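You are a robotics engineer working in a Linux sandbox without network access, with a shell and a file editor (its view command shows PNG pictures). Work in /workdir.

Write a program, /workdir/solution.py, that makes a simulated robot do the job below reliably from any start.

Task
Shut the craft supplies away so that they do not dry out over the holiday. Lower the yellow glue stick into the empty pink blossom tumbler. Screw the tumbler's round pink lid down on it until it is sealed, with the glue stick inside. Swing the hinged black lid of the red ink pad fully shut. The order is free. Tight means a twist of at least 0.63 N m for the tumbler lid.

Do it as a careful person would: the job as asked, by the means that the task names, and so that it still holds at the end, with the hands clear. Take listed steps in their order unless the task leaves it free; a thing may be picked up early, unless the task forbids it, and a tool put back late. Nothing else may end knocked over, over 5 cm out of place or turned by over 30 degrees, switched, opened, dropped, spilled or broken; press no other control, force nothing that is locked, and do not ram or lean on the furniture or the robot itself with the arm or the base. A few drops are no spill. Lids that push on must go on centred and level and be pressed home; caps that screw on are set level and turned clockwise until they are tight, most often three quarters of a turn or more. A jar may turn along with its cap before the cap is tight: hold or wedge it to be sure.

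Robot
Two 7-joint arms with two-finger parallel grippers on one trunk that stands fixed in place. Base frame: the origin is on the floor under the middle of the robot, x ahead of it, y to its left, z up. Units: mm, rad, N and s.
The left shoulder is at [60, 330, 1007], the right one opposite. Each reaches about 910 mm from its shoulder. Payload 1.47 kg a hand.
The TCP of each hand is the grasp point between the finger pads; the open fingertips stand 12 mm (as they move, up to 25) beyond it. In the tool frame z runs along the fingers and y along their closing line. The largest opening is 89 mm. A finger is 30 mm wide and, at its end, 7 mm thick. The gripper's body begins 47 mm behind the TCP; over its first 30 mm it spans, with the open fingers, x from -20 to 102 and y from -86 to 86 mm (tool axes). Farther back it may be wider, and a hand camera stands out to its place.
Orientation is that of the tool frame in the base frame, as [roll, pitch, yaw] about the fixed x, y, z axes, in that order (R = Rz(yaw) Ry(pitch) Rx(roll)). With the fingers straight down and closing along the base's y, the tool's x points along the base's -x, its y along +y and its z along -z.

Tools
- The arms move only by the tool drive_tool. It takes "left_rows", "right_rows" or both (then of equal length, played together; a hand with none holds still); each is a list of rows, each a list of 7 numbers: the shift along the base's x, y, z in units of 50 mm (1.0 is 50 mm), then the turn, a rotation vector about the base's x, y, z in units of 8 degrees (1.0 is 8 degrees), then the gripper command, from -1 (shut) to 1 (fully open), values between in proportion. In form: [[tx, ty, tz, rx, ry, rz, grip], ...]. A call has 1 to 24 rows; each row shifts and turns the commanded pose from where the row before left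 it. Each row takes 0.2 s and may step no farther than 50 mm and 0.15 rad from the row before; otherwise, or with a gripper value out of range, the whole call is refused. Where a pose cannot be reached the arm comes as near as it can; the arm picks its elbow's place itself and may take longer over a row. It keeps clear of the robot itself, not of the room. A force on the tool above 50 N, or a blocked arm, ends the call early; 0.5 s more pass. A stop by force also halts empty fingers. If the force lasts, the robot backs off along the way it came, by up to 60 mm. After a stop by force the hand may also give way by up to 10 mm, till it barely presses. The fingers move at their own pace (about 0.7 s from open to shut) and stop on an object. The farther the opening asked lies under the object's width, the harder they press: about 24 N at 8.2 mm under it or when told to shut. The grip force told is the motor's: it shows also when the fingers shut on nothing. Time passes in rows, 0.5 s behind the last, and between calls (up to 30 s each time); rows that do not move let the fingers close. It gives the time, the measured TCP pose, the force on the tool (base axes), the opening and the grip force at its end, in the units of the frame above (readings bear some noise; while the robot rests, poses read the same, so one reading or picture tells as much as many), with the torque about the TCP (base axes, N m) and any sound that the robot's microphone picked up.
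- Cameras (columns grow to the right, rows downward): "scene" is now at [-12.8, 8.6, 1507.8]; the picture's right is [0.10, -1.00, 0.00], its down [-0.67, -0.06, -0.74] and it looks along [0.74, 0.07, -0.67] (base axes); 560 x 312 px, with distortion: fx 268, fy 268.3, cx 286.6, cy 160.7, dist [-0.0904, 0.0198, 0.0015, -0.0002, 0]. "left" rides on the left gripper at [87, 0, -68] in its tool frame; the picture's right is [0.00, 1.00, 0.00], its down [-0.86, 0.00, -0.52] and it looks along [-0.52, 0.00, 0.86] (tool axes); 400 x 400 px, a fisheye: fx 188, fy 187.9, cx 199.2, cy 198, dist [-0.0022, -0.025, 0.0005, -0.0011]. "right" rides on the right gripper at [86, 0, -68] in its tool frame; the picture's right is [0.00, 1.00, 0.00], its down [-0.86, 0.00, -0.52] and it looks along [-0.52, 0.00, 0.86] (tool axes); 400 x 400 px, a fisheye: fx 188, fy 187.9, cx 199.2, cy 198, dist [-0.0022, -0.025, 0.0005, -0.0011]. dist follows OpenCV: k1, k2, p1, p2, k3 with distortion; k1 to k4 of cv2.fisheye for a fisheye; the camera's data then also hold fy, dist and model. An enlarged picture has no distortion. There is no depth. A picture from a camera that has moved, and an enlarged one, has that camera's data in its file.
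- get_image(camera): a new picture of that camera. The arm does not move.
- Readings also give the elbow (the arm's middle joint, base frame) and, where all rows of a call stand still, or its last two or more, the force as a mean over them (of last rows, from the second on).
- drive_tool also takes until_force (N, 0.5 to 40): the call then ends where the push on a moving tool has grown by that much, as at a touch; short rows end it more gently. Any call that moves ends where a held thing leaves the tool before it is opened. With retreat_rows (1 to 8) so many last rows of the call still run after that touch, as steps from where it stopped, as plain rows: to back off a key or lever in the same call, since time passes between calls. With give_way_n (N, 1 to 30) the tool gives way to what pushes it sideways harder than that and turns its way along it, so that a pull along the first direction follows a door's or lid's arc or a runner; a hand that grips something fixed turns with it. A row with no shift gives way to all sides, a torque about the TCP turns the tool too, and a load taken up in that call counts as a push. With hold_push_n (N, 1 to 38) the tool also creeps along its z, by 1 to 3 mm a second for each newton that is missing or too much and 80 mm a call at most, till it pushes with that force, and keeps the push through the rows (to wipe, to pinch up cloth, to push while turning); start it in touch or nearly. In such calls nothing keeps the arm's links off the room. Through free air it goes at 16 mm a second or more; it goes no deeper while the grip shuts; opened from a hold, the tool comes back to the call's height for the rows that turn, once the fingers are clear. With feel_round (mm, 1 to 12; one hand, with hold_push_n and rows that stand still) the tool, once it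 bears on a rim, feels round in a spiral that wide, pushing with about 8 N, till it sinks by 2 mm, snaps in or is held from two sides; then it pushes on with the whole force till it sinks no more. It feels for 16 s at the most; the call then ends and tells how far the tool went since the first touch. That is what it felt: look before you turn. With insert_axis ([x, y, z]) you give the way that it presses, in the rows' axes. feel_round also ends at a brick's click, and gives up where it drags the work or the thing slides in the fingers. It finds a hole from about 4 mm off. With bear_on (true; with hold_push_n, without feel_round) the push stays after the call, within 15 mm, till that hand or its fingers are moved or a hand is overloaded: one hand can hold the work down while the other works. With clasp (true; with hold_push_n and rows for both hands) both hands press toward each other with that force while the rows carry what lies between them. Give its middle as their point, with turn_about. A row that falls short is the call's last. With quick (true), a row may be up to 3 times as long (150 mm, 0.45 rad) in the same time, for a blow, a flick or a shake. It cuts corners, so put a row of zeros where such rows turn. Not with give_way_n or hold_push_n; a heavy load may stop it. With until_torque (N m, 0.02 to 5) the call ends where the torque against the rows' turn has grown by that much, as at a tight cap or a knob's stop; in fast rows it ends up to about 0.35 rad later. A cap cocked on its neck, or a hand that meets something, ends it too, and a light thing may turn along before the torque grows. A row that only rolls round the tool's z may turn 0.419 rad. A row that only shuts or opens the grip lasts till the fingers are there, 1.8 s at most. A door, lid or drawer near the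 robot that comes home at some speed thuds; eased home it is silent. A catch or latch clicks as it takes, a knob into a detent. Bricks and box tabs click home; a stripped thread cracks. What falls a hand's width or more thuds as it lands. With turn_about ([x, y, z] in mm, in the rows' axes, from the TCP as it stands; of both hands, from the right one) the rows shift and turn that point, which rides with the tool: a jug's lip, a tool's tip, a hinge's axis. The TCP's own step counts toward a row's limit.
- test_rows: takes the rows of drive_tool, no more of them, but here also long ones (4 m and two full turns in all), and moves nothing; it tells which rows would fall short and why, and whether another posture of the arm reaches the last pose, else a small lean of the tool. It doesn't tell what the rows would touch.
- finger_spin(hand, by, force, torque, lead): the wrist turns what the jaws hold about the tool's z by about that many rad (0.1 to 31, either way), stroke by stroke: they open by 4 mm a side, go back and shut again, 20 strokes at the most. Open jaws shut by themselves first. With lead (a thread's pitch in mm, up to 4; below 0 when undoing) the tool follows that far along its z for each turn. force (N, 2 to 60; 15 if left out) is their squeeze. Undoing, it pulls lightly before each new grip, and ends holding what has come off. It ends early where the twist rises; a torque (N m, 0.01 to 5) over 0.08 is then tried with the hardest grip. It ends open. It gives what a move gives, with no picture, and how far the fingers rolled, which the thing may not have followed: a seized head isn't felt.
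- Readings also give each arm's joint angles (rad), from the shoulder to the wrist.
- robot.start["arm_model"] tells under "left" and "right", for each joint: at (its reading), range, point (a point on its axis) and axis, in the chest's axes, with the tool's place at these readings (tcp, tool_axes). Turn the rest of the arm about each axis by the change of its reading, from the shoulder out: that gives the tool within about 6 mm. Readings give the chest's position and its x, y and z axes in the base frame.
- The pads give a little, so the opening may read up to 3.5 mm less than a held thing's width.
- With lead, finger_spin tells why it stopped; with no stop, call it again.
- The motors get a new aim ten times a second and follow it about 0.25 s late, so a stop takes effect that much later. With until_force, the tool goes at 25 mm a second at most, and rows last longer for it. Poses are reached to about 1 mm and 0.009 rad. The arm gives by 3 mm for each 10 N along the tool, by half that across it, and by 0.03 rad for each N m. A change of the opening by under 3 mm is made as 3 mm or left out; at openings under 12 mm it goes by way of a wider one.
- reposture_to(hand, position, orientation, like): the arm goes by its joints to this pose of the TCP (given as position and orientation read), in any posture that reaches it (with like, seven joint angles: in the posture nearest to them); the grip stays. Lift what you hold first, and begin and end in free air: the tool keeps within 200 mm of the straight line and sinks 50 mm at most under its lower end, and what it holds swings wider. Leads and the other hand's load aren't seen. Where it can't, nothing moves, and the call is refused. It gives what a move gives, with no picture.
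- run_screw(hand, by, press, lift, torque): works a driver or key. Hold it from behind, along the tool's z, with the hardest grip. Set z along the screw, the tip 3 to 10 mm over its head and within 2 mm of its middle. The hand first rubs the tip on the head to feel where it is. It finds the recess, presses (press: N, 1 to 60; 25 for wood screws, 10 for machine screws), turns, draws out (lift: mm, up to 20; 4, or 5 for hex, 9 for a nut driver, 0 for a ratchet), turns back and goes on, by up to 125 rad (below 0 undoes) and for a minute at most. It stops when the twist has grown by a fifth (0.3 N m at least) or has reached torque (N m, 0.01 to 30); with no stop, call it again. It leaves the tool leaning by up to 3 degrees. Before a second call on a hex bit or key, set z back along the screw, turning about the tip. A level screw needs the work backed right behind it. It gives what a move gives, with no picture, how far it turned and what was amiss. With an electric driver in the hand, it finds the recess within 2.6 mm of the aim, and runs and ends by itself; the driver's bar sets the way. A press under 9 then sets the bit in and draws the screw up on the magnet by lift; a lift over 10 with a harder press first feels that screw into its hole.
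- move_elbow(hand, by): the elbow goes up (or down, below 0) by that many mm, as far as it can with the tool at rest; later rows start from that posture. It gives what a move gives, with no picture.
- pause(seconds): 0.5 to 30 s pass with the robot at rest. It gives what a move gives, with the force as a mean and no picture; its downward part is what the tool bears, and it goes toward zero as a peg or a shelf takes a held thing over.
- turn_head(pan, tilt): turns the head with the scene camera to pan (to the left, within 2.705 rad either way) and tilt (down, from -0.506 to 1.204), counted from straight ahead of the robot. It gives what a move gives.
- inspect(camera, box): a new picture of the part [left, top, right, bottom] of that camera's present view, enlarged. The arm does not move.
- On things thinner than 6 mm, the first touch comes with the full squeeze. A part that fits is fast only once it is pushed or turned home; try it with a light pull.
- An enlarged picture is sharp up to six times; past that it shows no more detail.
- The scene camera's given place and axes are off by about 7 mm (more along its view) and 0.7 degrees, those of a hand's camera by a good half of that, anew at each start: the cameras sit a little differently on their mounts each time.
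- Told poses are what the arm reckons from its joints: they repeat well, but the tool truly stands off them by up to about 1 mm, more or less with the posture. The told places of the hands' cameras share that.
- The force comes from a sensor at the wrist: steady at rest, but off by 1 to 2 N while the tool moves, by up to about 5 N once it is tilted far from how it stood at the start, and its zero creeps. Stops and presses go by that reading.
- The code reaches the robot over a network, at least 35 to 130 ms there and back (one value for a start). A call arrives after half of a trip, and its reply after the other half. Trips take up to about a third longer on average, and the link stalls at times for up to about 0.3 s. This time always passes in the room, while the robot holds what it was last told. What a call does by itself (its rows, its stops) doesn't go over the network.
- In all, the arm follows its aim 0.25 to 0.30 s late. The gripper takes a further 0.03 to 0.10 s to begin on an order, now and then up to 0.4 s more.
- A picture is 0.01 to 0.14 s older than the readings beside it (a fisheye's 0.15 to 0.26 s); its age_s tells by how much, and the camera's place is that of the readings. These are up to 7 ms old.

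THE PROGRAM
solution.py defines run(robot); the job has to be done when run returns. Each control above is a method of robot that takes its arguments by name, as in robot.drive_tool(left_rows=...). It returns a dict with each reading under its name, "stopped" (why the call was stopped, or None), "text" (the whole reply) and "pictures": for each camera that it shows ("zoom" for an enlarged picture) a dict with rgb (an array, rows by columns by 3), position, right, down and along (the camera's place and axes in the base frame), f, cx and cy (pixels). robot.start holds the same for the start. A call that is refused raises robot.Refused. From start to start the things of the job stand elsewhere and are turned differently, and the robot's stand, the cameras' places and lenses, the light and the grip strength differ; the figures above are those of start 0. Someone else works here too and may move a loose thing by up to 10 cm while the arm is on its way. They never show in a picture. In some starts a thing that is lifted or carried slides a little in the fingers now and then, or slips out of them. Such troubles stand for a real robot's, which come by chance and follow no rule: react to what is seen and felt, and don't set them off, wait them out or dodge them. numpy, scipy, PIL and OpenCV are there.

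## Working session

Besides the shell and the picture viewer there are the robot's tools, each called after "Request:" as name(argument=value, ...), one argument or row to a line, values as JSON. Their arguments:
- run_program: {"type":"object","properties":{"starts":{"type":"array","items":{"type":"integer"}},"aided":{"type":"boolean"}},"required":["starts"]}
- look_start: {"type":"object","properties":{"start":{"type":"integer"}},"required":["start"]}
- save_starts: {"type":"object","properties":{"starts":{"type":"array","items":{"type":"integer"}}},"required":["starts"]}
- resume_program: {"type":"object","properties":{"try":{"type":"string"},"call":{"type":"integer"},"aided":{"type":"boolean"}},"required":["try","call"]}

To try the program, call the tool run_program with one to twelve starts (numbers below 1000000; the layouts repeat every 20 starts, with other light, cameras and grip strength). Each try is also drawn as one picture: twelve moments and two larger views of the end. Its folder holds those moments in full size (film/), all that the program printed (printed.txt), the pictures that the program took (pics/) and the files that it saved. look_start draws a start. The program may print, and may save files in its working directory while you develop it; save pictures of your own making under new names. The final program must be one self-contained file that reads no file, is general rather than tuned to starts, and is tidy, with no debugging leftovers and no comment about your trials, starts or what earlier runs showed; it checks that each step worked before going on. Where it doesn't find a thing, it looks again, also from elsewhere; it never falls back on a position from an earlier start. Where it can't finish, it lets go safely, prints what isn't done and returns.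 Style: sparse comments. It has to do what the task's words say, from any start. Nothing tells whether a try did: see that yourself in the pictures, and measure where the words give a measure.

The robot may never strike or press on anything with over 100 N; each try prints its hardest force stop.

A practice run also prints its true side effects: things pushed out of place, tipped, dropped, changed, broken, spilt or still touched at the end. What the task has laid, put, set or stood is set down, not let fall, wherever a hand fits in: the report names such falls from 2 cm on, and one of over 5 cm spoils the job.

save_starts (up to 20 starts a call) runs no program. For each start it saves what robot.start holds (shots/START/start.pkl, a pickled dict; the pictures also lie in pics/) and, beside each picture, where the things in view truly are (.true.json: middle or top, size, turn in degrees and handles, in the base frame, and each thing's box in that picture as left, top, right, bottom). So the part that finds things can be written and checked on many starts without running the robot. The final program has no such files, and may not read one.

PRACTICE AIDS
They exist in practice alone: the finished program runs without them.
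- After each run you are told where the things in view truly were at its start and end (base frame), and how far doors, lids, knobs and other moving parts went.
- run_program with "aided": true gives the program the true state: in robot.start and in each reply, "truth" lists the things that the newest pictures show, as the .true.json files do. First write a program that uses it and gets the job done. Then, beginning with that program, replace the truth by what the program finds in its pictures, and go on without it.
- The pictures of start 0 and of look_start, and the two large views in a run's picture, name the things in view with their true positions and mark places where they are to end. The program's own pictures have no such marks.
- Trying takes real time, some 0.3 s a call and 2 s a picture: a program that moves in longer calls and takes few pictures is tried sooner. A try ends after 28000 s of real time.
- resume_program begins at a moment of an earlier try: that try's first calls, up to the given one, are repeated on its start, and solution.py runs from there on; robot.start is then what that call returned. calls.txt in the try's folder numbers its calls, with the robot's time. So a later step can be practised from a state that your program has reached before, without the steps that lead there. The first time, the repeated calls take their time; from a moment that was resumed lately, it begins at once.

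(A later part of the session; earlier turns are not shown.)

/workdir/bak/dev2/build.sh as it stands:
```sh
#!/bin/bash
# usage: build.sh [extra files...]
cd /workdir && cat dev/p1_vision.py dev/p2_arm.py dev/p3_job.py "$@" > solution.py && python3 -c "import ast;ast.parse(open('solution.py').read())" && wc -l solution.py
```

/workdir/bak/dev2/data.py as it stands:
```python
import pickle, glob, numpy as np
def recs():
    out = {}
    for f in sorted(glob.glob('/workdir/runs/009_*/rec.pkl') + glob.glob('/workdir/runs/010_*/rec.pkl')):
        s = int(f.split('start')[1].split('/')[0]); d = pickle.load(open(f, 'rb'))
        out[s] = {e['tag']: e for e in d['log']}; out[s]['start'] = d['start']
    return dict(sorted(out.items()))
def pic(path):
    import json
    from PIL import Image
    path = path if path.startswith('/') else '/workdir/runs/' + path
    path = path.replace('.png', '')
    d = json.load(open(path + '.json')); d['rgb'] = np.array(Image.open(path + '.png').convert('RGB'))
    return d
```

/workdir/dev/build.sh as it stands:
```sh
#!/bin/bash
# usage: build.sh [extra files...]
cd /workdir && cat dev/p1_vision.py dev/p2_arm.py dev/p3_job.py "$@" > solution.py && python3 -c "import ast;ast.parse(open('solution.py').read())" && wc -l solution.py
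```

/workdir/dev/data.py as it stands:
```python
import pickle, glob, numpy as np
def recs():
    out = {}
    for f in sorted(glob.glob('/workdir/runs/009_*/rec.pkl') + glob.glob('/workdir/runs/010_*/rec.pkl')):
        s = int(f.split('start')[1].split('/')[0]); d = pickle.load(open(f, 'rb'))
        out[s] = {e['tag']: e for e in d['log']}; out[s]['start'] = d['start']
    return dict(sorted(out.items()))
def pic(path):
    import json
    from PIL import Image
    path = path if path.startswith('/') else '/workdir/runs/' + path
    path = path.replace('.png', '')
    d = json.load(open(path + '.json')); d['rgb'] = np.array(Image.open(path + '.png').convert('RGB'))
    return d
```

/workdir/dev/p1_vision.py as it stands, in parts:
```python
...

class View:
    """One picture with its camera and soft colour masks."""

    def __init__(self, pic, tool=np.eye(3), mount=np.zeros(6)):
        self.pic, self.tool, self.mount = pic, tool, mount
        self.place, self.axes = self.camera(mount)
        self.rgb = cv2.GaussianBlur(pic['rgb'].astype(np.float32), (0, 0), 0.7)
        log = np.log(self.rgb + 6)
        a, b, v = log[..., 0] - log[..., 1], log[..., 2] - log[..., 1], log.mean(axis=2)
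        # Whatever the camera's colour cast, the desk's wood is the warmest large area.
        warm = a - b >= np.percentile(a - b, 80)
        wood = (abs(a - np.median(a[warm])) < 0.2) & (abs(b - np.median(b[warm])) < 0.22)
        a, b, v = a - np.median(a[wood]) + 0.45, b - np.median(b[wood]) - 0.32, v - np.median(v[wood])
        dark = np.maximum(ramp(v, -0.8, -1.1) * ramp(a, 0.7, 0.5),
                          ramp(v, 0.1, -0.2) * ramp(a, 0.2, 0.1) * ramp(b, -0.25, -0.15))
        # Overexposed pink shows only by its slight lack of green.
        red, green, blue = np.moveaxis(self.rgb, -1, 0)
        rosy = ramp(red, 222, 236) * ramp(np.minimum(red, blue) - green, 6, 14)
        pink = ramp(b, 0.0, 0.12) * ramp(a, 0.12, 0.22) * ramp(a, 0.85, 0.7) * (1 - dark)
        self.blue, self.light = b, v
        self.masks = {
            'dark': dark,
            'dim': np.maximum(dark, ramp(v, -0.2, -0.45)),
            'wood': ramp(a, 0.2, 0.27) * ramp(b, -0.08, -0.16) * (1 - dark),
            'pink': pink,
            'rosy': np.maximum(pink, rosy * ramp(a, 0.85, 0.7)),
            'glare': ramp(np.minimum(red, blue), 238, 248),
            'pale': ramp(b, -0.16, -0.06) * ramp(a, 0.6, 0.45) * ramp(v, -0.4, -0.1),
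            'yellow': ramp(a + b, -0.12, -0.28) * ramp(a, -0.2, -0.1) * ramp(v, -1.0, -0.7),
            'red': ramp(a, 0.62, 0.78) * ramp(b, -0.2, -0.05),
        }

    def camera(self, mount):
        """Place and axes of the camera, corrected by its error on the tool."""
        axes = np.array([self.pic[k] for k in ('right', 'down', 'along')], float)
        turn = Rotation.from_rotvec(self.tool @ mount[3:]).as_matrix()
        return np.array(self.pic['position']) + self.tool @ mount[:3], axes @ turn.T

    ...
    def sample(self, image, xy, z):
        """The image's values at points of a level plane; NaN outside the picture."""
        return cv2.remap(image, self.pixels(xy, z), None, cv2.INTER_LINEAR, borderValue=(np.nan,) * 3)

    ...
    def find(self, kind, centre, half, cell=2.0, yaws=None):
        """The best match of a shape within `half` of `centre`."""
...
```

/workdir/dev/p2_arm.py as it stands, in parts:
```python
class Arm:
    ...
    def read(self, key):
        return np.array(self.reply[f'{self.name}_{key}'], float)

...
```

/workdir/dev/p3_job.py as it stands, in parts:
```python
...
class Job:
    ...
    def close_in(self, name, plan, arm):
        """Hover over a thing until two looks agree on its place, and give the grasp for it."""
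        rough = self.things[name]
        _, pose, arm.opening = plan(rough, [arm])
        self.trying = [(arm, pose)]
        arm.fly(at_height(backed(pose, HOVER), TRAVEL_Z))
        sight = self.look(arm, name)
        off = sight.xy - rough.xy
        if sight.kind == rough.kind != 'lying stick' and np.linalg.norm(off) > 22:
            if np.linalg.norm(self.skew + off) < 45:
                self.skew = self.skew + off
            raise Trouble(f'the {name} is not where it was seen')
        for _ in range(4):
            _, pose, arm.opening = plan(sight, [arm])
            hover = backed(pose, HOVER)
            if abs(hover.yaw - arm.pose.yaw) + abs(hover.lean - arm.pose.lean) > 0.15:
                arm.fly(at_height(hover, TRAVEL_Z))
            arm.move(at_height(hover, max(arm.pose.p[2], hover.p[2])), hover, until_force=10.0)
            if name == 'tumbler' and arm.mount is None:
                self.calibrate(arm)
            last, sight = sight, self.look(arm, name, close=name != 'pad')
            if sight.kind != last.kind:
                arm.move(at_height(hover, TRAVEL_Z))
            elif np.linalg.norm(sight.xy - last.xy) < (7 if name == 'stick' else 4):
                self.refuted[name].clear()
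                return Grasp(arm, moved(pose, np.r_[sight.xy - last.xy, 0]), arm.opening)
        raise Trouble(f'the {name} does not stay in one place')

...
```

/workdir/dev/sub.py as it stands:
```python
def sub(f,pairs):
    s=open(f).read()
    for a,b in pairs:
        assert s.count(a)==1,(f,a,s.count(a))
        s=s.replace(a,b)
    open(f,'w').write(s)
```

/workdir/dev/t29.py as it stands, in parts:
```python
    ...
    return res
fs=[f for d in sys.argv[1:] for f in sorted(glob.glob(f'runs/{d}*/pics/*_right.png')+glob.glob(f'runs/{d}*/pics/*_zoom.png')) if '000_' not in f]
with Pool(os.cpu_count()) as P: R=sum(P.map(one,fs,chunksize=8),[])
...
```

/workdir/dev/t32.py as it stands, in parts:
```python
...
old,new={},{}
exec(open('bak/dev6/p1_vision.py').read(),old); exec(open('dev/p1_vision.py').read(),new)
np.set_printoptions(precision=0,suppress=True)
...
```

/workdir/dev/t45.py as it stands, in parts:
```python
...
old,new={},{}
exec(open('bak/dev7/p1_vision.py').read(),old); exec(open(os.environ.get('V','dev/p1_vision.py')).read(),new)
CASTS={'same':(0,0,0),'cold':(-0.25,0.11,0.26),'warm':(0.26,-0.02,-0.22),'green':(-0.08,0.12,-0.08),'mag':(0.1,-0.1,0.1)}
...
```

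```bash
cd /workdir && for v in 1 2; do echo V$v; C="bright dark blur noise flat gam sat" V=/tmp/v$v.py OMP_NUM_THREADS=1 python dev/t45.py 059 2>&1 | grep -v -i warn | sed 's/ low / /g; s/ off /,/g'; done
```

```text
V1
('scene', 'capped tumbler') 9 | bright 0,0 | dark 0,0 | blur 0,0 | noise 0,0 | flat 0,0 | gam 0,0 | sat 0,0
('scene', 'lid') 34 | bright 0,0 | dark 2,2 | blur 0,0 | noise 0,0 | flat 0,2 | gam 2,0 | sat 2,0
('scene', 'pad') 10 | bright 0,0 | dark 0,0 | blur 0,0 | noise 0,0 | flat 0,0 | gam 0,0 | sat 0,0
('scene', 'stick') 25 | bright 0,0 | dark 0,0 | blur 0,0 | noise 0,0 | flat 0,0 | gam 0,0 | sat 0,0
('scene', 'tumbler') 36 | bright 0,0 | dark 0,0 | blur 0,0 | noise 0,0 | flat 0,0 | gam 0,0 | sat 0,0
('wide', 'cap') 9 | bright 0,3 | dark 1,0 | blur 0,0 | noise 0,0 | flat 0,0 | gam 0,3 | sat 0,1
('wide', 'lid') 11 | bright 0,0 | dark 0,0 | blur 0,0 | noise 0,0 | flat 0,0 | gam 0,0 | sat 0,1
('wide', 'mouth') 35 | bright 0,0 | dark 0,0 | blur 1,0 | noise 0,0 | flat 0,0 | gam 0,0 | sat 0,0
('wide', 'pad') 19 | bright 0,0 | dark 0,0 | blur 0,0 | noise 0,0 | flat 0,0 | gam 0,0 | sat 0,0
('wide', 'stick') 21 | bright 0,0 | dark 0,0 | blur 0,0 | noise 1,0 | flat 1,1 | gam 0,0 | sat 1,2
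('zoom', 'cap') 8 | bright 0,5 | dark 0,0 | blur 0,0 | noise 0,0 | flat 0,0 | gam 0,0 | sat 0,0
('zoom', 'lid') 9 | bright 0,0 | dark 1,1 | blur 0,0 | noise 0,0 | flat 0,0 | gam 1,0 | sat 0,0
('zoom', 'mouth') 62 | bright 0,0 | dark 0,0 | blur 0,0 | noise 0,0 | flat 0,0 | gam 0,0 | sat 0,0
('zoom', 'stick') 10 | bright 0,1 | dark 0,0 | blur 0,0 | noise 0,0 | flat 0,1 | gam 0,1 | sat 0,1
V2
('scene', 'capped tumbler') 9 | bright 0,0 | dark 0,0 | blur 0,0 | noise 0,0 | flat 0,0 | gam 0,0 | sat 0,0
('scene', 'lid') 34 | bright 0,0 | dark 2,2 | blur 0,0 | noise 0,0 | flat 0,2 | gam 2,0 | sat 2,0
('scene', 'pad') 10 | bright 0,0 | dark 0,0 | blur 0,0 | noise 0,0 | flat 0,0 | gam 0,0 | sat 0,0
('scene', 'stick') 25 | bright 0,0 | dark 0,0 | blur 0,0 | noise 0,0 | flat 0,0 | gam 0,0 | sat 0,0
('scene', 'tumbler') 36 | bright 0,0 | dark 0,0 | blur 0,0 | noise 0,0 | flat 0,0 | gam 0,0 | sat 0,0
('wide', 'cap') 9 | bright 2,1 | dark 1,0 | blur 0,0 | noise 0,0 | flat 0,0 | gam 0,3 | sat 0,1
('wide', 'lid') 11 | bright 0,0 | dark 0,0 | blur 0,0 | noise 0,0 | flat 0,0 | gam 0,0 | sat 0,1
('wide', 'mouth') 35 | bright 0,0 | dark 0,0 | blur 1,0 | noise 0,0 | flat 0,0 | gam 0,0 | sat 0,0
('wide', 'pad') 19 | bright 0,0 | dark 0,0 | blur 0,0 | noise 0,0 | flat 0,0 | gam 0,0 | sat 0,0
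('wide', 'stick') 21 | bright 0,0 | dark 0,0 | blur 0,0 | noise 1,0 | flat 1,1 | gam 0,0 | sat 1,2
('zoom', 'cap') 8 | bright 0,5 | dark 0,0 | blur 0,0 | noise 0,0 | flat 0,0 | gam 0,0 | sat 0,0
('zoom', 'lid') 9 | bright 0,0 | dark 1,1 | blur 0,0 | noise 0,0 | flat 0,0 | gam 1,0 | sat 0,0
('zoom', 'mouth') 62 | bright 0,0 | dark 0,0 | blur 0,0 | noise 0,0 | flat 0,0 | gam 0,0 | sat 0,0
('zoom', 'stick') 10 | bright 0,1 | dark 0,0 | blur 0,0 | noise 0,0 | flat 0,1 | gam 0,1 | sat 0,1
```

```bash
cd /workdir && cat > /tmp/e.py <<'E'
import sys; sys.path.insert(0,'dev')
from sub import sub
sub('dev/p1_vision.py',[("""        self.rgb = cv2.GaussianBlur(pic['rgb'].astype(np.float32), (0, 0), 0.7)
        log = np.log(self.rgb + 6)
        a, b, v = log[..., 0] - log[..., 1], log[..., 2] - log[..., 1], log.mean(axis=2)
        # Whatever the camera's colour cast, the desk's wood is the warmest large area.
        warm = a - b >= np.percentile(a - b, 80)
        wood = (abs(a - np.median(a[warm])) < 0.2) & (abs(b - np.median(b[warm])) < 0.22)
        a, b, v = a - np.median(a[wood]) + 0.45, b - np.median(b[wood]) - 0.32, v - np.median(v[wood])
""","""        self.rgb, wood = balanced(cv2.GaussianBlur(pic['rgb'].astype(np.float32), (0, 0), 0.7))
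        a, b, v = tones(self.rgb)
        v = v - np.median(v[wood])
"""),
("""class View:
""",'''def tones(rgb):
    """Red over green, blue over green and brightness, as logarithms."""
    log = np.log(rgb + 6)
    return log[..., 0] - log[..., 1], log[..., 2] - log[..., 1], log.mean(axis=2)


def balanced(rgb):
    """The picture without its colour cast, and the desk's wood in it: the warmest large area."""
    a, b, _ = tones(rgb)
    warm = a - b >= np.percentile(a - b, 80)
    wood = (abs(a - np.median(a[warm])) < 0.2) & (abs(b - np.median(b[warm])) < 0.22)
    gain = np.exp(np.float32([0.45 - np.median(a[wood]), 0, -0.32 - np.median(b[wood])]))
    return np.minimum((rgb + 6) * gain / gain.min() - 6, 255), wood


class View:
''')])
sub('dev/p3_job.py',[("""                self.skew = self.skew + off
""","""                self.skew = self.skew + off
            else:
                self.refuted[name].append(rough.xy)
""")])
E
python /tmp/e.py; cat > dev/t46.py <<'E'
import sys,glob,os; sys.path.insert(0,'dev')
import numpy as np
from data import pic
old,new={},{}
exec(open('bak/dev7/p1_vision.py').read(),old); exec(open('dev/p1_vision.py').read(),new)
np.set_printoptions(precision=1,suppress=True)
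# stick_shows_inside under casts, and hard real pictures
CASTS={'same':(0,0,0),'cold':(-0.25,0.11,0.26),'warm':(0.26,-0.02,-0.22),'green':(-0.08,0.12,-0.08),'mag':(0.1,-0.1,0.1),'bright':(0.35,)*3}
rows=[]
for d in sorted(glob.glob('runs/0[45][2469]_*')):
    for f in sorted(glob.glob(d+'/pics/*_right.png')):
        p=pic(os.path.abspath(f))
        if '/000_' in f or abs(p['position'][2]-1018)>3: continue
        xy=np.array(p['position'][:2]); r=[]
        def score(m,q):
            v=m['View'](q); s=v.find('mouth',xy,20)
            return s.score,(v.sample(v.blue,(s.xy+m['ring'](0,30))[None],882.)<-0.05).mean()
        s,o=score(old,p)
        if s<0.25: continue
        for c in CASTS.values():
            q=dict(p); q['rgb']=np.clip(p['rgb']*np.exp(c),0,255).astype(np.uint8); r.append(score(new,q)[1])
        rows.append((o,*r))
R=np.array(rows); print(len(R))
np.set_printoptions(precision=2,suppress=True)
print('inside: min',R[R[:,0]>0.1].min(axis=0),'n',(R[:,0]>0.1).sum()); print('empty',R[R[:,0]<=0.1])
E
python dev/t46.py 2>&1 | grep -v -i warn; sed -i 's#bak/dev6/p1#bak/dev7/p1#' dev/t32.py; python dev/t32.py 042 045 046 049 058 059 2>&1 | grep -v -i warn | grep -v 2805 | tail -20
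```

```text
40
inside: min [0.16 0.16 0.16 0.16 0.16 0.17 0.16] n 40
empty []
049_start2542/165_zoom | capped tumbler 0.29 0.44 [660. -20.] lid 0.23 [896. -24.] | capped tumbler 0.29 0.43 [660. -20.] lid 0.35 [900. -28.]
049_start2542/171_zoom | capped tumbler 0.27 0.42 [660. -24.] lid 0.19 [892. -24.] | capped tumbler 0.27 0.41 [660. -24.] lid 0.31 [892. -20.]
049_start2542/188_zoom | capped tumbler 0.27 0.43 [660. -20.] lid 0.24 [ 936. -200.] | capped tumbler 0.27 0.42 [660. -20.] lid 0.35 [900. -28.]
049_start2542/194_zoom | capped tumbler 0.27 0.44 [660. -24.] lid 0.22 [ 936. -200.] | capped tumbler 0.27 0.43 [660. -24.] lid 0.28 [892. -20.]
049_start2542/203_zoom | capped tumbler 0.28 0.43 [660. -20.] lid 0.22 [ 936. -200.] | capped tumbler 0.28 0.42 [660. -20.] lid 0.32 [900. -24.]
049_start2542/209_zoom | capped tumbler 0.28 0.43 [660. -20.] lid 0.23 [896. -24.] | capped tumbler 0.27 0.42 [660. -20.] lid 0.33 [900. -24.]
049_start2542/215_zoom | capped tumbler 0.27 0.43 [660. -24.] lid 0.21 [ 936. -200.] | capped tumbler 0.27 0.42 [660. -24.] lid 0.28 [892. -24.]
049_start2542/224_zoom | capped tumbler 0.29 0.44 [660. -20.] lid 0.23 [ 936. -200.] | capped tumbler 0.28 0.43 [660. -20.] lid 0.34 [900. -28.]
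049_start2586/176_zoom | capped tumbler 0.29 0.71 [664. -64.] lid 0.25 [ 908. -268.] | capped tumbler 0.29 0.58 [664. -64.] lid 0.27 [860. 248.]
049_start2607/157_zoom | capped tumbler 0.29 0.69 [ 692. -148.] lid 0.21 [ 908. -364.] | capped tumbler 0.29 0.67 [ 692. -148.] lid 0.25 [824.  68.]
049_start2649/153_zoom | capped tumbler 0.28 0.58 [628. -40.] lid 0.27 [776. 172.] | capped tumbler 0.28 0.57 [628. -40.] lid 0.25 [772. 100.]
049_start2664/199_zoom | capped tumbler 0.29 0.69 [ 692. -136.] lid 0.21 [ 956. -364.] | capped tumbler 0.29 0.65 [ 688. -136.] lid 0.27 [ 888. -112.]
058_start2542/184_zoom | capped tumbler 0.28 0.66 [664. -20.] lid 0.23 [ 936. -200.] | capped tumbler 0.28 0.64 [664. -20.] lid 0.26 [896. 156.]
058_start2628/201_zoom | capped tumbler 0.28 0.77 [612.  48.] lid 0.27 [868. 212.] | capped tumbler 0.28 0.77 [612.  48.] lid 0.25 [868. 212.]
059_start2700/226_zoom | capped tumbler 0.29 0.77 [672. -84.] lid 0.22 [ 952. -300.] | capped tumbler 0.29 0.75 [672. -84.] lid 0.26 [924. 116.]
059_start2742/174_zoom | capped tumbler 0.28 0.76 [632.   4.] lid 0.26 [884. 148.] | capped tumbler 0.28 0.76 [632.   4.] lid 0.24 [ 960. -208.]
059_start2763/159_zoom | capped tumbler 0.28 0.64 [640. -56.] lid 0.25 [776.  84.] | capped tumbler 0.28 0.62 [640. -56.] lid 0.27 [776.  84.]
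059_start2826/179_zoom | capped tumbler 0.29 0.71 [648. -60.] lid 0.24 [ 848. -260.] | capped tumbler 0.29 0.57 [648. -60.] lid 0.30 [832. -12.]
346 capped 62 min cap score 0.41 false lid max 0.40 open 284 lid scores [ 0. 13. 13. 13. 13. 13. 13. 13.]
(array([ 706., -104.]), np.float64(0.0))
```

```bash
cd /workdir && python dev/t32.py 042 045 046 049 058 059 2>&1 | grep -v -i warn | grep -v 'capped tumbler.*capped tumbler' | cut -c1-170 | awk '/2805/{if(n++>2)next}1' | tail -20; dev/build.sh; awk 'length>120' solution.py
```

```text
059_start2805/005_zoom | tumbler 0.16 0.00 [552. 128.] lid 0.03 [584. 168.] | tumbler 0.80 0.02 [ 632. -100.] lid 0.95 [ 596. -248.]
059_start2805/007_zoom | tumbler 0.16 0.00 [552. 128.] lid 0.02 [584. 164.] | tumbler 0.82 0.02 [ 636. -100.] lid 0.14 [ 596. -244.]
059_start2805/010_zoom | tumbler 0.16 0.00 [552. 132.] lid 0.02 [580. 168.] | tumbler 0.83 0.02 [ 632. -100.] lid 0.93 [ 596. -248.]
346 capped 62 min cap score 0.41 false lid max 0.40 open 284 lid scores [ 0. 13. 13. 13. 13. 13. 13. 13.]
(array([ 706., -104.]), np.float64(0.0))
1101 solution.py
```

Request:
run_program(
  starts=[2805,2628,2315],
)

```text
start 2805: the program ran to its end; ended at 229 s after 129 calls; force stops 0; side effects: none; picture: runs/060_start2805/film.png
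truly, at the start (base frame, mm): glue stick middle [620.0, 20.0, 788.0], turned -90.0 degrees; blossom tumbler middle [640.0, -100.0, 811.0], turned -90.0 degrees; ink pad lid middle [634.0, 150.0, 784.0], turned to 100.6 degrees (shut 0.0, open 180.0); tumbler lid middle [600.0, -250.0, 751.0], turned -90.0 degrees
truly, at the end (base frame, mm): glue stick middle [544.0, -95.0, 792.0], turned -98.0 degrees; tumbler top [545.0, -97.0, 744.0], turned -75.0 degrees; blossom tumbler middle [545.0, -97.0, 811.0], turned -75.0 degrees; ink pad lid middle [585.0, 150.0, 755.0], turned to -0.0 degrees (shut 0.0, open 180.0); tumbler lid middle [545.0, -97.0, 880.0], turned -78.0 degrees; brown gel pen tip middle [771.0, -346.0, 746.0], slid to -0.0 (shut 0.0, open 4.0); pale pink highlighter cap middle [794.0, -329.0, 745.0], turned -82.0 degrees; rose highlighter cap middle [791.0, -314.0, 746.0], turned -83.0 degrees; coral felt pen cap middle [795.0, -295.0, 746.0], turned -87.0 degrees; blue wave pen middle [828.0, -349.0, 745.0], turned -84.0 degrees; blossom notebook middle [834.0, -446.0, 747.0], turned -81.0 degrees; brown gel pen middle [830.0, -337.0, 745.0], turned -81.0 degrees; raised right page middle [855.0, -577.0, 786.0], its own corners [[742.0, -533.0, 753.0], [764.0, -658.0, 802.0], [966.0, -627.0, 802.0], [948.0, -501.0, 753.0]], 96% lying open; lilac puffy sticker middle [765.0, 208.0, 741.0], turned -90.0 degrees; rose puffy sticker middle [795.0, 232.0, 741.0], turned -90.0 degrees; pale pink highlighter middle [850.0, -322.0, 745.0], turned -82.0 degrees
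truly, parts that move: ink pad lid turns from 0 (shut) to 180 (open) degrees: 100.6 at the start, -0 to 100.6 on the way, -0 at the end; left desk drawer slides from 0 (shut) to 330 (open) mm: 0 at the start, 0 to 0 on the way, 0 at the end; brown gel pen tip slides from 0 (shut) to 4 (open) mm: -0 at the start, -0 to -0 on the way, -0 at the end; kitchen scale tare button slides from 0 (shut) to 2 (open) mm: -0 at the start, -0 to -0 on the way, -0 at the end; brown gel pen clip turns from 0 (shut) to 12 (open) degrees: -0 at the start, -0 to -0 on the way, -0 at the end
stow_stick: the tumbler is not where it was seen
The lid took 339 degrees and 0.92 N m.
All done.

start 2628: the program ran to its end; ended at 297 s after 176 calls; force stops 0; side effects: none; picture: runs/060_start2628/film.png
truly, at the start (base frame, mm): glue stick middle [720.0, 170.0, 788.0], turned -90.0 degrees; tumbler top [740.0, 50.0, 744.0], turned -90.0 degrees; blossom tumbler middle [740.0, 50.0, 811.0], turned -90.0 degrees; ink pad lid middle [734.0, 300.0, 784.0], turned to 100.6 degrees (shut 0.0, open 180.0)
truly, at the end (base frame, mm): glue stick middle [609.0, 31.0, 792.0], turned -105.0 degrees; tumbler top [615.0, 29.0, 744.0], turned -88.0 degrees; blossom tumbler middle [615.0, 29.0, 811.0], turned -88.0 degrees; ink pad lid middle [685.0, 300.0, 755.0], turned to -0.0 degrees (shut 0.0, open 180.0); ink pad middle [686.0, 300.0, 747.0], turned -90.0 degrees; tumbler lid middle [615.0, 29.0, 880.0], turned -77.0 degrees; lilac puffy sticker middle [865.0, 358.0, 741.0], turned -90.0 degrees; rose puffy sticker middle [895.0, 382.0, 741.0], turned -90.0 degrees; sticker sheet middle [900.0, 370.0, 740.0], turned -90.0 degrees; raised right page middle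 [955.0, -427.0, 786.0], its own corners [[843.0, -383.0, 753.0], [864.0, -508.0, 802.0], [1066.0, -476.0, 802.0], [1048.0, -351.0, 753.0]], 96% lying open
truly, parts that move: ink pad lid turns from 0 (shut) to 180 (open) degrees: 100.6 at the start, -0 to 100.6 on the way, -0 at the end; left desk drawer slides from 0 (shut) to 330 (open) mm: 0 at the start, 0 to 0 on the way, 0 at the end; brown gel pen tip slides from 0 (shut) to 4 (open) mm: -0 at the start, -0 to -0 on the way, -0 at the end; brown gel pen clip turns from 0 (shut) to 12 (open) degrees: -0 at the start, -0 to -0 on the way, -0 at the end
shut_pad: the pad is not where it was seen
The lid took 338 degrees and 0.85 N m.
All done.

start 2315: the program ran to its end; ended at 276 s after 144 calls; force stops 0; side effects: none; picture: runs/060_start2315/film.png
truly, at the start (base frame, mm): glue stick middle [720.0, 120.0, 788.0], turned -90.0 degrees; tumbler top [740.0, 0.0, 744.0], turned -90.0 degrees; blossom tumbler middle [740.0, 0.0, 811.0], turned -90.0 degrees; ink pad lid middle [734.0, 250.0, 784.0], turned to 100.6 degrees (shut 0.0, open 180.0)
truly, at the end (base frame, mm): glue stick middle [629.0, 5.0, 792.0], turned -107.0 degrees; tumbler top [630.0, 3.0, 744.0], turned -88.0 degrees; blossom tumbler middle [630.0, 3.0, 811.0], turned -88.0 degrees; ink pad lid middle [685.0, 250.0, 755.0], turned to -0.0 degrees (shut 0.0, open 180.0); ink pad middle [686.0, 250.0, 747.0], turned -90.0 degrees; lilac puffy sticker middle [865.0, 308.0, 741.0], turned -90.0 degrees; rose puffy sticker middle [895.0, 332.0, 741.0], turned -90.0 degrees; tumbler lid middle [630.0, 3.0, 880.0], turned -72.0 degrees; brown gel pen tip middle [871.0, -246.0, 746.0], slid to -0.0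 (shut 0.0, open 4.0); sticker sheet middle [900.0, 320.0, 740.0], turned -90.0 degrees
truly, parts that move: ink pad lid turns from 0 (shut) to 180 (open) degrees: 100.6 at the start, -0 to 100.6 on the way, -0 at the end; left desk drawer slides from 0 (shut) to 330 (open) mm: 0 at the start, 0 to 0 on the way, 0 at the end; brown gel pen tip slides from 0 (shut) to 4 (open) mm: -0 at the start, -0 to -0 on the way, -0 at the end; brown gel pen clip turns from 0 (shut) to 12 (open) degrees: -0 at the start, -0 to -0 on the way, -0 at the end
The lid took 339 degrees and 0.84 N m.
All done.
```

```bash
cd /workdir && cat dev/p1_vision.py dev/p2_arm.py dev/p3_job.py | cmp - solution.py && cp solution.py bak/final4.py && mkdir -p bak/dev8 && cp dev/p*.py bak/dev8/ && ls runs | tail -4
```

```text
059_start2889
060_start2315
060_start2628
060_start2805
```

Request:
run_program(
  starts=[3010,3031,3052,3073,3094,3115,3136,3157,3178,3199],
)

```text
start 3010: the program ran to its end; ended at 241 s after 129 calls; force stops 0; side effects: none; picture: runs/061_start3010/film.png
truly, at the start (base frame, mm): glue stick middle [620.0, 20.0, 788.0], turned -90.0 degrees; tumbler top [640.0, -100.0, 744.0], turned -90.0 degrees; blossom tumbler middle [640.0, -100.0, 811.0], turned -90.0 degrees; ink pad lid middle [634.0, 150.0, 784.0], turned to 100.6 degrees (shut 0.0, open 180.0); ink pad middle [584.0, 150.0, 747.0], turned -90.0 degrees
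truly, at the end (base frame, mm): glue stick middle [640.0, -99.0, 792.0], turned -120.0 degrees; tumbler top [640.0, -100.0, 744.0], turned -94.0 degrees; blossom tumbler middle [640.0, -100.0, 811.0], turned -94.0 degrees; ink pad lid middle [585.0, 149.0, 755.0], turned to -0.0 degrees (shut 0.0, open 180.0); tumbler lid middle [640.0, -100.0, 880.0], turned -84.0 degrees; brown gel pen tip middle [771.0, -346.0, 746.0], slid to -0.0 (shut 0.0, open 4.0); pale pink highlighter cap middle [794.0, -329.0, 745.0], turned -82.0 degrees; rose highlighter cap middle [791.0, -314.0, 746.0], turned -83.0 degrees; coral felt pen cap middle [795.0, -295.0, 746.0], turned -87.0 degrees; blue wave pen middle [828.0, -349.0, 745.0], turned -84.0 degrees; blossom notebook middle [834.0, -446.0, 747.0], turned -81.0 degrees; brown gel pen middle [830.0, -337.0, 745.0], turned -81.0 degrees; raised right page middle [855.0, -577.0, 786.0], its own corners [[742.0, -533.0, 753.0], [764.0, -658.0, 802.0], [966.0, -627.0, 802.0], [948.0, -501.0, 753.0]], 96% lying open; lilac puffy sticker middle [765.0, 208.0, 741.0], turned -90.0 degrees; rose puffy sticker middle [795.0, 232.0, 741.0], turned -90.0 degrees; pale pink highlighter middle [850.0, -322.0, 745.0], turned -82.0 degrees
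truly, parts that move: ink pad lid turns from 0 (shut) to 180 (open) degrees: 100.6 at the start, -0 to 100.6 on the way, -0 at the end; left desk drawer slides from 0 (shut) to 330 (open) mm: 0 at the start, 0 to 0 on the way, 0 at the end; brown gel pen tip slides from 0 (shut) to 4 (open) mm: -0 at the start, -0 to -0 on the way, -0 at the end; kitchen scale tare button slides from 0 (shut) to 2 (open) mm: -0 at the start, -0 to -0 on the way, -0 at the end; brown gel pen clip turns from 0 (shut) to 12 (open) degrees: -0 at the start, -0 to -0 on the way, -0 at the end; blue wave pen clip turns from 0 (shut) to 12 (open) degrees: -0 at the start, -0 to -0 on the way, -0 at the end
stow_stick: the stick is not where it was seen
The lid took 339 degrees and 0.86 N m.
All done.

start 3031: the program ran to its end; ended at 287 s after 151 calls; force stops 0; side effects: none; picture: runs/061_start3031/film.png
truly, at the start (base frame, mm): glue stick middle [770.0, 70.0, 788.0], turned -90.0 degrees; tumbler top [790.0, -50.0, 744.0], turned -90.0 degrees; blossom tumbler middle [790.0, -50.0, 811.0], turned -90.0 degrees; ink pad lid middle [784.0, 200.0, 784.0], turned to 100.6 degrees (shut 0.0, open 180.0)
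truly, at the end (base frame, mm): glue stick middle [679.0, -91.0, 792.0], turned -112.0 degrees; tumbler top [674.0, -90.0, 744.0], turned -92.0 degrees; blossom tumbler middle [674.0, -90.0, 811.0], turned -92.0 degrees; ink pad lid middle [735.0, 199.0, 755.0], turned to -0.0 degrees (shut 0.0, open 180.0); tumbler lid middle [674.0, -90.0, 880.0], turned -79.0 degrees; ink pad middle [736.0, 199.0, 747.0], turned -90.0 degrees
truly, parts that move: ink pad lid turns from 0 (shut) to 180 (open) degrees: 100.6 at the start, -0 to 100.6 on the way, -0 at the end; left desk drawer slides from 0 (shut) to 330 (open) mm: 0 at the start, 0 to 0 on the way, 0 at the end; kitchen scale tare button slides from 0 (shut) to 2 (open) mm: -0 at the start, -0 to -0 on the way, -0 at the end; brown gel pen tip slides from 0 (shut) to 4 (open) mm: -0 at the start, -0 to -0 on the way, -0 at the end; brown gel pen clip turns from 0 (shut) to 12 (open) degrees: -0 at the start, -0 to -0 on the way, -0 at the end
shut_pad: the pad is not where it was seen
The lid took 338 degrees and 0.84 N m.
All done.

start 3052: the program ran to its end; ended at 290 s after 161 calls; force stops 0; side effects: none; picture: runs/061_start3052/film.png
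truly, at the start (base frame, mm): glue stick middle [720.0, 20.0, 788.0], turned -90.0 degrees; tumbler top [740.0, -100.0, 744.0], turned -90.0 degrees; blossom tumbler middle [740.0, -100.0, 811.0], turned -90.0 degrees; ink pad lid middle [734.0, 150.0, 784.0], turned to 100.6 degrees (shut 0.0, open 180.0)
truly, at the end (base frame, mm): glue stick middle [681.0, -111.0, 792.0], turned -91.0 degrees; tumbler top [675.0, -105.0, 744.0], turned -95.0 degrees; blossom tumbler middle [675.0, -105.0, 811.0], turned -95.0 degrees; ink pad lid middle [684.0, 150.0, 755.0], turned to -0.0 degrees (shut 0.0, open 180.0); tumbler lid middle [675.0, -105.0, 880.0], turned -85.0 degrees; brown gel pen tip middle [871.0, -346.0, 746.0], slid to -0.0 (shut 0.0, open 4.0); ink pad middle [685.0, 150.0, 747.0], turned -90.0 degrees; pale pink highlighter cap middle [894.0, -329.0, 745.0], turned -82.0 degrees; rose highlighter cap middle [891.0, -314.0, 746.0], turned -83.0 degrees; coral felt pen cap middle [895.0, -295.0, 746.0], turned -87.0 degrees
truly, parts that move: ink pad lid turns from 0 (shut) to 180 (open) degrees: 100.6 at the start, -0 to 100.6 on the way, -0 at the end; left desk drawer slides from 0 (shut) to 330 (open) mm: 0 at the start, 0 to 0 on the way, 0 at the end; kitchen scale tare button slides from 0 (shut) to 2 (open) mm: -0 at the start, -0 to -0 on the way, -0 at the end; brown gel pen tip slides from 0 (shut) to 4 (open) mm: -0 at the start, -0 to -0 on the way, -0 at the end; brown gel pen clip turns from 0 (shut) to 12 (open) degrees: -0 at the start, -0 to -0 on the way, -0 at the end
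stow_stick: the tumbler is not where it was seen
The lid took 339 degrees and 0.88 N m.
All done.

start 3073: the program ran to its end; ended at 371 s after 220 calls; force stops 0; side effects: none; picture: runs/061_start3073/film.png
truly, at the start (base frame, mm): glue stick middle [720.0, 70.0, 788.0], turned -90.0 degrees; tumbler top [740.0, -50.0, 744.0], turned -90.0 degrees; blossom tumbler middle [740.0, -50.0, 811.0], turned -90.0 degrees; ink pad lid middle [734.0, 200.0, 784.0], turned to 100.6 degrees (shut 0.0, open 180.0)
truly, at the end (base frame, mm): glue stick middle [616.0, 3.0, 792.0], turned -82.0 degrees; tumbler top [618.0, 0.0, 744.0], turned -89.0 degrees; blossom tumbler middle [618.0, 0.0, 811.0], turned -89.0 degrees; ink pad lid middle [685.0, 200.0, 755.0], turned to -0.0 degrees (shut 0.0, open 180.0); ink pad middle [686.0, 200.0, 747.0], turned -90.0 degrees; brown gel pen tip middle [871.0, -296.0, 746.0], slid to -0.0 (shut 0.0, open 4.0); lilac puffy sticker middle [865.0, 258.0, 741.0], turned -90.0 degrees; tumbler lid middle [618.0, 0.0, 880.0], turned -78.0 degrees; pale pink highlighter cap middle [894.0, -279.0, 745.0], turned -82.0 degrees; rose highlighter cap middle [891.0, -264.0, 746.0], turned -83.0 degrees
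truly, parts that move: ink pad lid turns from 0 (shut) to 180 (open) degrees: 100.6 at the start, -0 to 100.6 on the way, -0 at the end; left desk drawer slides from 0 (shut) to 330 (open) mm: 0 at the start, 0 to 0 on the way, 0 at the end; kitchen scale tare button slides from 0 (shut) to 2 (open) mm: -0 at the start, -0 to -0 on the way, -0 at the end; brown gel pen tip slides from 0 (shut) to 4 (open) mm: -0 at the start, -0 to -0 on the way, -0 at the end; brown gel pen clip turns from 0 (shut) to 12 (open) degrees: -0 at the start, -0 to -0 on the way, -0 at the end
stow_stick: stopped in row 5 (left hand): the held thing left the tool
stow_stick: the tumbler is not where it was seen
seal: the lid is not where it was seen
The lid took 339 degrees and 0.92 N m.
All done.

start 3094: the program ran to its end; ended at 236 s after 122 calls; force stops 0; side effects: none; picture: runs/061_start3094/film.png
truly, at the start (base frame, mm): glue stick middle [570.0, 120.0, 788.0], turned -90.0 degrees; blossom tumbler middle [590.0, 0.0, 811.0], turned -90.0 degrees; ink pad lid middle [584.0, 250.0, 784.0], turned to 100.6 degrees (shut 0.0, open 180.0); ink pad middle [534.0, 250.0, 747.0], turned -90.0 degrees
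truly, at the end (base frame, mm): glue stick middle [593.0, -1.0, 792.0], turned -102.0 degrees; tumbler top [591.0, 0.0, 744.0], turned -91.0 degrees; blossom tumbler middle [591.0, 0.0, 811.0], turned -91.0 degrees; ink pad lid middle [535.0, 250.0, 755.0], turned to -0.0 degrees (shut 0.0, open 180.0); raised right page middle [805.0, -477.0, 786.0], its own corners [[693.0, -433.0, 753.0], [714.0, -558.0, 802.0], [916.0, -526.0, 802.0], [898.0, -401.0, 753.0]], 96% lying open; lilac puffy sticker middle [715.0, 308.0, 741.0], turned -90.0 degrees; rose puffy sticker middle [745.0, 332.0, 741.0], turned -90.0 degrees; sticker sheet middle [750.0, 320.0, 740.0], turned -90.0 degrees; ink pad middle [536.0, 250.0, 747.0], turned -90.0 degrees; blossom notebook middle [784.0, -346.0, 747.0], turned -81.0 degrees; brown gel pen tip middle [721.0, -246.0, 746.0], slid to -0.0 (shut 0.0, open 4.0); pale puffy sticker middle [775.0, 308.0, 741.0], turned -90.0 degrees; brown felt pen cap middle [788.0, -677.0, 861.0], turned -12.0 degrees; red felt pen cap middle [777.0, -686.0, 861.0], turned 78.0 degrees; pale pink highlighter cap middle [744.0, -229.0, 745.0], turned -82.0 degrees; notebook cover middle [806.0, -493.0, 742.0], turned to 180.0 degrees (shut 0.0, open 180.0)
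truly, parts that move: ink pad lid turns from 0 (shut) to 180 (open) degrees: 100.6 at the start, -0 to 100.6 on the way, -0 at the end; notebook cover turns from 0 (shut) to 180 (open) degrees: 180 at the start, 180 to 180 on the way, 180 at the end; left desk drawer slides from 0 (shut) to 330 (open) mm: 0 at the start, 0 to 0 on the way, 0 at the end; brown gel pen tip slides from 0 (shut) to 4 (open) mm: -0 at the start, -0 to -0 on the way, -0 at the end; brown gel pen clip turns from 0 (shut) to 12 (open) degrees: -0 at the start, -0 to -0 on the way, -0 at the end; blue wave pen clip turns from 0 (shut) to 12 (open) degrees: -0 at the start, -0 to -0 on the way, -0 at the end
The lid took 339 degrees and 0.90 N m.
All done.

start 3115: the program ran to its end; ended at 289 s after 161 calls; force stops 0; side effects: none; picture: runs/061_start3115/film.png
truly, at the start (base frame, mm): glue stick middle [720.0, 120.0, 788.0], turned -90.0 degrees; tumbler top [740.0, 0.0, 744.0], turned -90.0 degrees; blossom tumbler middle [740.0, 0.0, 811.0], turned -90.0 degrees; ink pad lid middle [734.0, 250.0, 784.0], turned to 100.6 degrees (shut 0.0, open 180.0)
truly, at the end (base frame, mm): glue stick middle [644.0, -31.0, 792.0], turned -114.0 degrees; tumbler top [643.0, -30.0, 744.0], turned -91.0 degrees; blossom tumbler middle [643.0, -30.0, 811.0], turned -91.0 degrees; ink pad lid middle [685.0, 250.0, 755.0], turned to -0.0 degrees (shut 0.0, open 180.0); ink pad middle [686.0, 250.0, 747.0], turned -90.0 degrees; tumbler lid middle [643.0, -30.0, 880.0], turned -80.0 degrees; lilac puffy sticker middle [865.0, 308.0, 741.0], turned -90.0 degrees; rose puffy sticker middle [895.0, 332.0, 741.0], turned -90.0 degrees; brown gel pen tip middle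 [871.0, -246.0, 746.0], slid to -0.0 (shut 0.0, open 4.0); sticker sheet middle [900.0, 320.0, 740.0], turned -90.0 degrees
truly, parts that move: ink pad lid turns from 0 (shut) to 180 (open) degrees: 100.6 at the start, -0 to 100.6 on the way, -0 at the end; left desk drawer slides from 0 (shut) to 330 (open) mm: 0 at the start, 0 to 0 on the way, 0 at the end; brown gel pen tip slides from 0 (shut) to 4 (open) mm: -0 at the start, -0 to -0 on the way, -0 at the end; brown gel pen clip turns from 0 (shut) to 12 (open) degrees: -0 at the start, -0 to -0 on the way, -0 at the end
shut_pad: the pad is not where it was seen
The lid took 339 degrees and 0.86 N m.
All done.

start 3136: the program ran to its end; ended at 285 s after 160 calls; force stops 0; side effects: none; picture: runs/061_start3136/film.png
truly, at the start (base frame, mm): glue stick middle [620.0, 20.0, 788.0], turned -90.0 degrees; blossom tumbler middle [640.0, -100.0, 811.0], turned -90.0 degrees; ink pad lid middle [634.0, 150.0, 784.0], turned to 100.6 degrees (shut 0.0, open 180.0); ink pad middle [584.0, 150.0, 747.0], turned -90.0 degrees; tumbler lid middle [600.0, -250.0, 751.0], turned -90.0 degrees
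truly, at the end (base frame, mm): glue stick middle [631.0, -89.0, 792.0], turned -116.0 degrees; tumbler top [630.0, -89.0, 744.0], turned -95.0 degrees; blossom tumbler middle [630.0, -89.0, 811.0], turned -95.0 degrees; ink pad lid middle [585.0, 149.0, 755.0], turned to -0.0 degrees (shut 0.0, open 180.0); tumbler lid middle [630.0, -89.0, 880.0], turned -80.0 degrees; brown gel pen tip middle [771.0, -346.0, 746.0], slid to -0.0 (shut 0.0, open 4.0); pale pink highlighter cap middle [794.0, -329.0, 745.0], turned -82.0 degrees; rose highlighter cap middle [791.0, -314.0, 746.0], turned -83.0 degrees; coral felt pen cap middle [795.0, -295.0, 746.0], turned -87.0 degrees; blue wave pen middle [828.0, -349.0, 745.0], turned -84.0 degrees; blossom notebook middle [834.0, -446.0, 747.0], turned -81.0 degrees; brown gel pen middle [830.0, -337.0, 745.0], turned -81.0 degrees; raised right page middle [855.0, -577.0, 786.0], its own corners [[742.0, -533.0, 753.0], [764.0, -658.0, 802.0], [966.0, -627.0, 802.0], [948.0, -501.0, 753.0]], 96% lying open; lilac puffy sticker middle [765.0, 208.0, 741.0], turned -90.0 degrees; rose puffy sticker middle [795.0, 232.0, 741.0], turned -90.0 degrees; pale pink highlighter middle [850.0, -322.0, 745.0], turned -82.0 degrees
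truly, parts that move: ink pad lid turns from 0 (shut) to 180 (open) degrees: 100.6 at the start, -0 to 100.6 on the way, -0 at the end; left desk drawer slides from 0 (shut) to 330 (open) mm: 0 at the start, 0 to 0 on the way, 0 at the end; brown gel pen tip slides from 0 (shut) to 4 (open) mm: -0 at the start, -0 to -0 on the way, -0 at the end; brown gel pen clip turns from 0 (shut) to 12 (open) degrees: -0 at the start, -0 to -0 on the way, -0 at the end; blue wave pen clip turns from 0 (shut) to 12 (open) degrees: -0 at the start, -0 to -0 on the way, -0 at the end
stow_stick: the views of the tumbler disagree
The lid took 338 degrees and 0.85 N m.
All done.

start 3157: the program ran to its end; ended at 283 s after 152 calls; force stops 0; side effects: none; picture: runs/061_start3157/film.png
truly, at the start (base frame, mm): glue stick middle [670.0, 120.0, 788.0], turned -90.0 degrees; tumbler top [690.0, 0.0, 744.0], turned -90.0 degrees; blossom tumbler middle [690.0, 0.0, 811.0], turned -90.0 degrees; ink pad lid middle [684.0, 250.0, 784.0], turned to 100.6 degrees (shut 0.0, open 180.0)
truly, at the end (base frame, mm): glue stick middle [616.0, 31.0, 792.0], turned -155.0 degrees; tumbler top [616.0, 31.0, 744.0], turned -93.0 degrees; blossom tumbler middle [616.0, 31.0, 811.0], turned -93.0 degrees; ink pad lid middle [635.0, 250.0, 755.0], turned to -0.0 degrees (shut 0.0, open 180.0); ink pad middle [636.0, 250.0, 747.0], turned -90.0 degrees; lilac puffy sticker middle [815.0, 308.0, 741.0], turned -90.0 degrees; rose puffy sticker middle [845.0, 332.0, 741.0], turned -90.0 degrees; raised right page middle [905.0, -477.0, 786.0], its own corners [[793.0, -433.0, 753.0], [814.0, -558.0, 802.0], [1016.0, -527.0, 802.0], [998.0, -401.0, 753.0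]], 96% lying open; tumbler lid middle [616.0, 31.0, 880.0], turned -79.0 degrees; sticker sheet middle [850.0, 320.0, 740.0], turned -90.0 degrees; brown gel pen tip middle [821.0, -246.0, 746.0], slid to -0.0 (shut 0.0, open 4.0); blossom notebook middle [884.0, -346.0, 747.0], turned -81.0 degrees; pale puffy sticker middle [875.0, 308.0, 741.0], turned -90.0 degrees; pale pink highlighter cap middle [844.0, -229.0, 745.0], turned -82.0 degrees; rose highlighter cap middle [841.0, -214.0, 746.0], turned -83.0 degrees; red felt pen cap middle [877.0, -686.0, 861.0], turned 78.0 degrees
truly, parts that move: ink pad lid turns from 0 (shut) to 180 (open) degrees: 100.6 at the start, -0 to 100.6 on the way, -0 at the end; left desk drawer slides from 0 (shut) to 330 (open) mm: 0 at the start, 0 to 0 on the way, 0 at the end; brown gel pen tip slides from 0 (shut) to 4 (open) mm: -0 at the start, -0 to -0 on the way, -0 at the end; brown gel pen clip turns from 0 (shut) to 12 (open) degrees: -0 at the start, -0 to -0 on the way, -0 at the end
stow_stick: the tumbler is not where it was seen
The lid took 339 degrees and 0.90 N m.
All done.

start 3178: the program ran to its end; ended at 220 s after 126 calls; force stops 0; side effects: none; picture: runs/061_start3178/film.png
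truly, at the start (base frame, mm): glue stick middle [570.0, -30.0, 788.0], turned -90.0 degrees; tumbler top [590.0, -150.0, 744.0], turned -90.0 degrees; blossom tumbler middle [590.0, -150.0, 811.0], turned -90.0 degrees; ink pad lid middle [584.0, 100.0, 784.0], turned to 100.6 degrees (shut 0.0, open 180.0); ink pad middle [534.0, 100.0, 747.0], turned -90.0 degrees
truly, at the end (base frame, mm): glue stick middle [594.0, -149.0, 792.0], turned -128.0 degrees; tumbler top [591.0, -150.0, 744.0], turned -100.0 degrees; blossom tumbler middle [591.0, -150.0, 811.0], turned -100.0 degrees; ink pad lid middle [535.0, 99.0, 755.0], turned to -0.0 degrees (shut 0.0, open 180.0); tumbler lid middle [591.0, -150.0, 880.0], turned -89.0 degrees; brown gel pen tip middle [721.0, -396.0, 746.0], slid to -0.0 (shut 0.0, open 4.0); rose highlighter cap middle [741.0, -364.0, 746.0], turned -83.0 degrees; pale pink highlighter cap middle [744.0, -379.0, 745.0], turned -82.0 degrees; coral felt pen cap middle [745.0, -345.0, 746.0], turned -87.0 degrees; blue wave pen middle [778.0, -399.0, 745.0], turned -84.0 degrees; brown gel pen middle [780.0, -387.0, 745.0], turned -81.0 degrees; kitchen scale tare button middle [894.0, 430.0, 819.0], slid to -0.0 (shut 0.0, open 2.0); blossom notebook middle [784.0, -496.0, 747.0], turned -81.0 degrees; rose highlighter middle [797.0, -357.0, 745.0], turned -83.0 degrees; pale pink highlighter middle [800.0, -372.0, 745.0], turned -82.0 degrees; brown gel pen clip middle [816.0, -385.0, 748.0], turned to -0.0 degrees (shut 0.0, open 12.0)
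truly, parts that move: ink pad lid turns from 0 (shut) to 180 (open) degrees: 100.6 at the start, -0 to 100.6 on the way, -0 at the end; kitchen scale tare button slides from 0 (shut) to 2 (open) mm: -0 at the start, -0 to -0 on the way, -0 at the end; blue wave pen clip turns from 0 (shut) to 12 (open) degrees: -0 at the start, -0 to -0 on the way, -0 at the end; left desk drawer slides from 0 (shut) to 330 (open) mm: 0 at the start, 0 to 0 on the way, 0 at the end; brown gel pen tip slides from 0 (shut) to 4 (open) mm: -0 at the start, -0 to -0 on the way, -0 at the end; brown gel pen clip turns from 0 (shut) to 12 (open) degrees: -0 at the start, -0 to -0 on the way, -0 at the end
The lid took 340 degrees and 0.89 N m.
All done.

start 3199: the program ran to its end; ended at 248 s after 139 calls; force stops 0; side effects: none; picture: runs/061_start3199/film.png
truly, at the start (base frame, mm): glue stick middle [620.0, 120.0, 788.0], turned -90.0 degrees; tumbler top [640.0, 0.0, 744.0], turned -90.0 degrees; blossom tumbler middle [640.0, 0.0, 811.0], turned -90.0 degrees; ink pad lid middle [634.0, 250.0, 784.0], turned to 100.6 degrees (shut 0.0, open 180.0); ink pad middle [584.0, 250.0, 747.0], turned -90.0 degrees
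truly, at the end (base frame, mm): glue stick middle [645.0, -3.0, 792.0], turned -108.0 degrees; tumbler top [640.0, -2.0, 744.0], turned -89.0 degrees; blossom tumbler middle [640.0, -2.0, 811.0], turned -89.0 degrees; ink pad lid middle [585.0, 250.0, 755.0], turned to -0.0 degrees (shut 0.0, open 180.0); ink pad middle [586.0, 250.0, 747.0], turned -90.0 degrees; lilac puffy sticker middle [765.0, 308.0, 741.0], turned -90.0 degrees; raised right page middle [855.0, -477.0, 786.0], its own corners [[743.0, -433.0, 753.0], [764.0, -558.0, 802.0], [966.0, -527.0, 802.0], [948.0, -401.0, 753.0]], 96% lying open; rose puffy sticker middle [795.0, 332.0, 741.0], turned -90.0 degrees; sticker sheet middle [800.0, 320.0, 740.0], turned -90.0 degrees; brown gel pen tip middle [771.0, -246.0, 746.0], slid to -0.0 (shut 0.0, open 4.0); blossom notebook middle [834.0, -346.0, 747.0], turned -81.0 degrees; pale puffy sticker middle [825.0, 308.0, 741.0], turned -90.0 degrees; pale pink highlighter cap middle [794.0, -229.0, 745.0], turned -82.0 degrees; brown felt pen cap middle [838.0, -678.0, 861.0], turned -12.0 degrees; red felt pen cap middle [827.0, -686.0, 861.0], turned 78.0 degrees; rose highlighter cap middle [791.0, -214.0, 746.0], turned -83.0 degrees
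truly, parts that move: ink pad lid turns from 0 (shut) to 180 (open) degrees: 100.6 at the start, -0 to 100.6 on the way, -0 at the end; notebook cover turns from 0 (shut) to 180 (open) degrees: 180 at the start, 180 to 180 on the way, 180 at the end; left desk drawer slides from 0 (shut) to 330 (open) mm: 0 at the start, 0 to 0 on the way, 0 at the end; brown gel pen tip slides from 0 (shut) to 4 (open) mm: -0 at the start, -0 to -0 on the way, -0 at the end; brown gel pen clip turns from 0 (shut) to 12 (open) degrees: -0 at the start, -0 to -0 on the way, -0 at the end; blue wave pen clip turns from 0 (shut) to 12 (open) degrees: -0 at the start, -0 to -0 on the way, -0 at the end
stow_stick: the stick is not where it was seen
The lid took 338 degrees and 0.86 N m.
All done.
```

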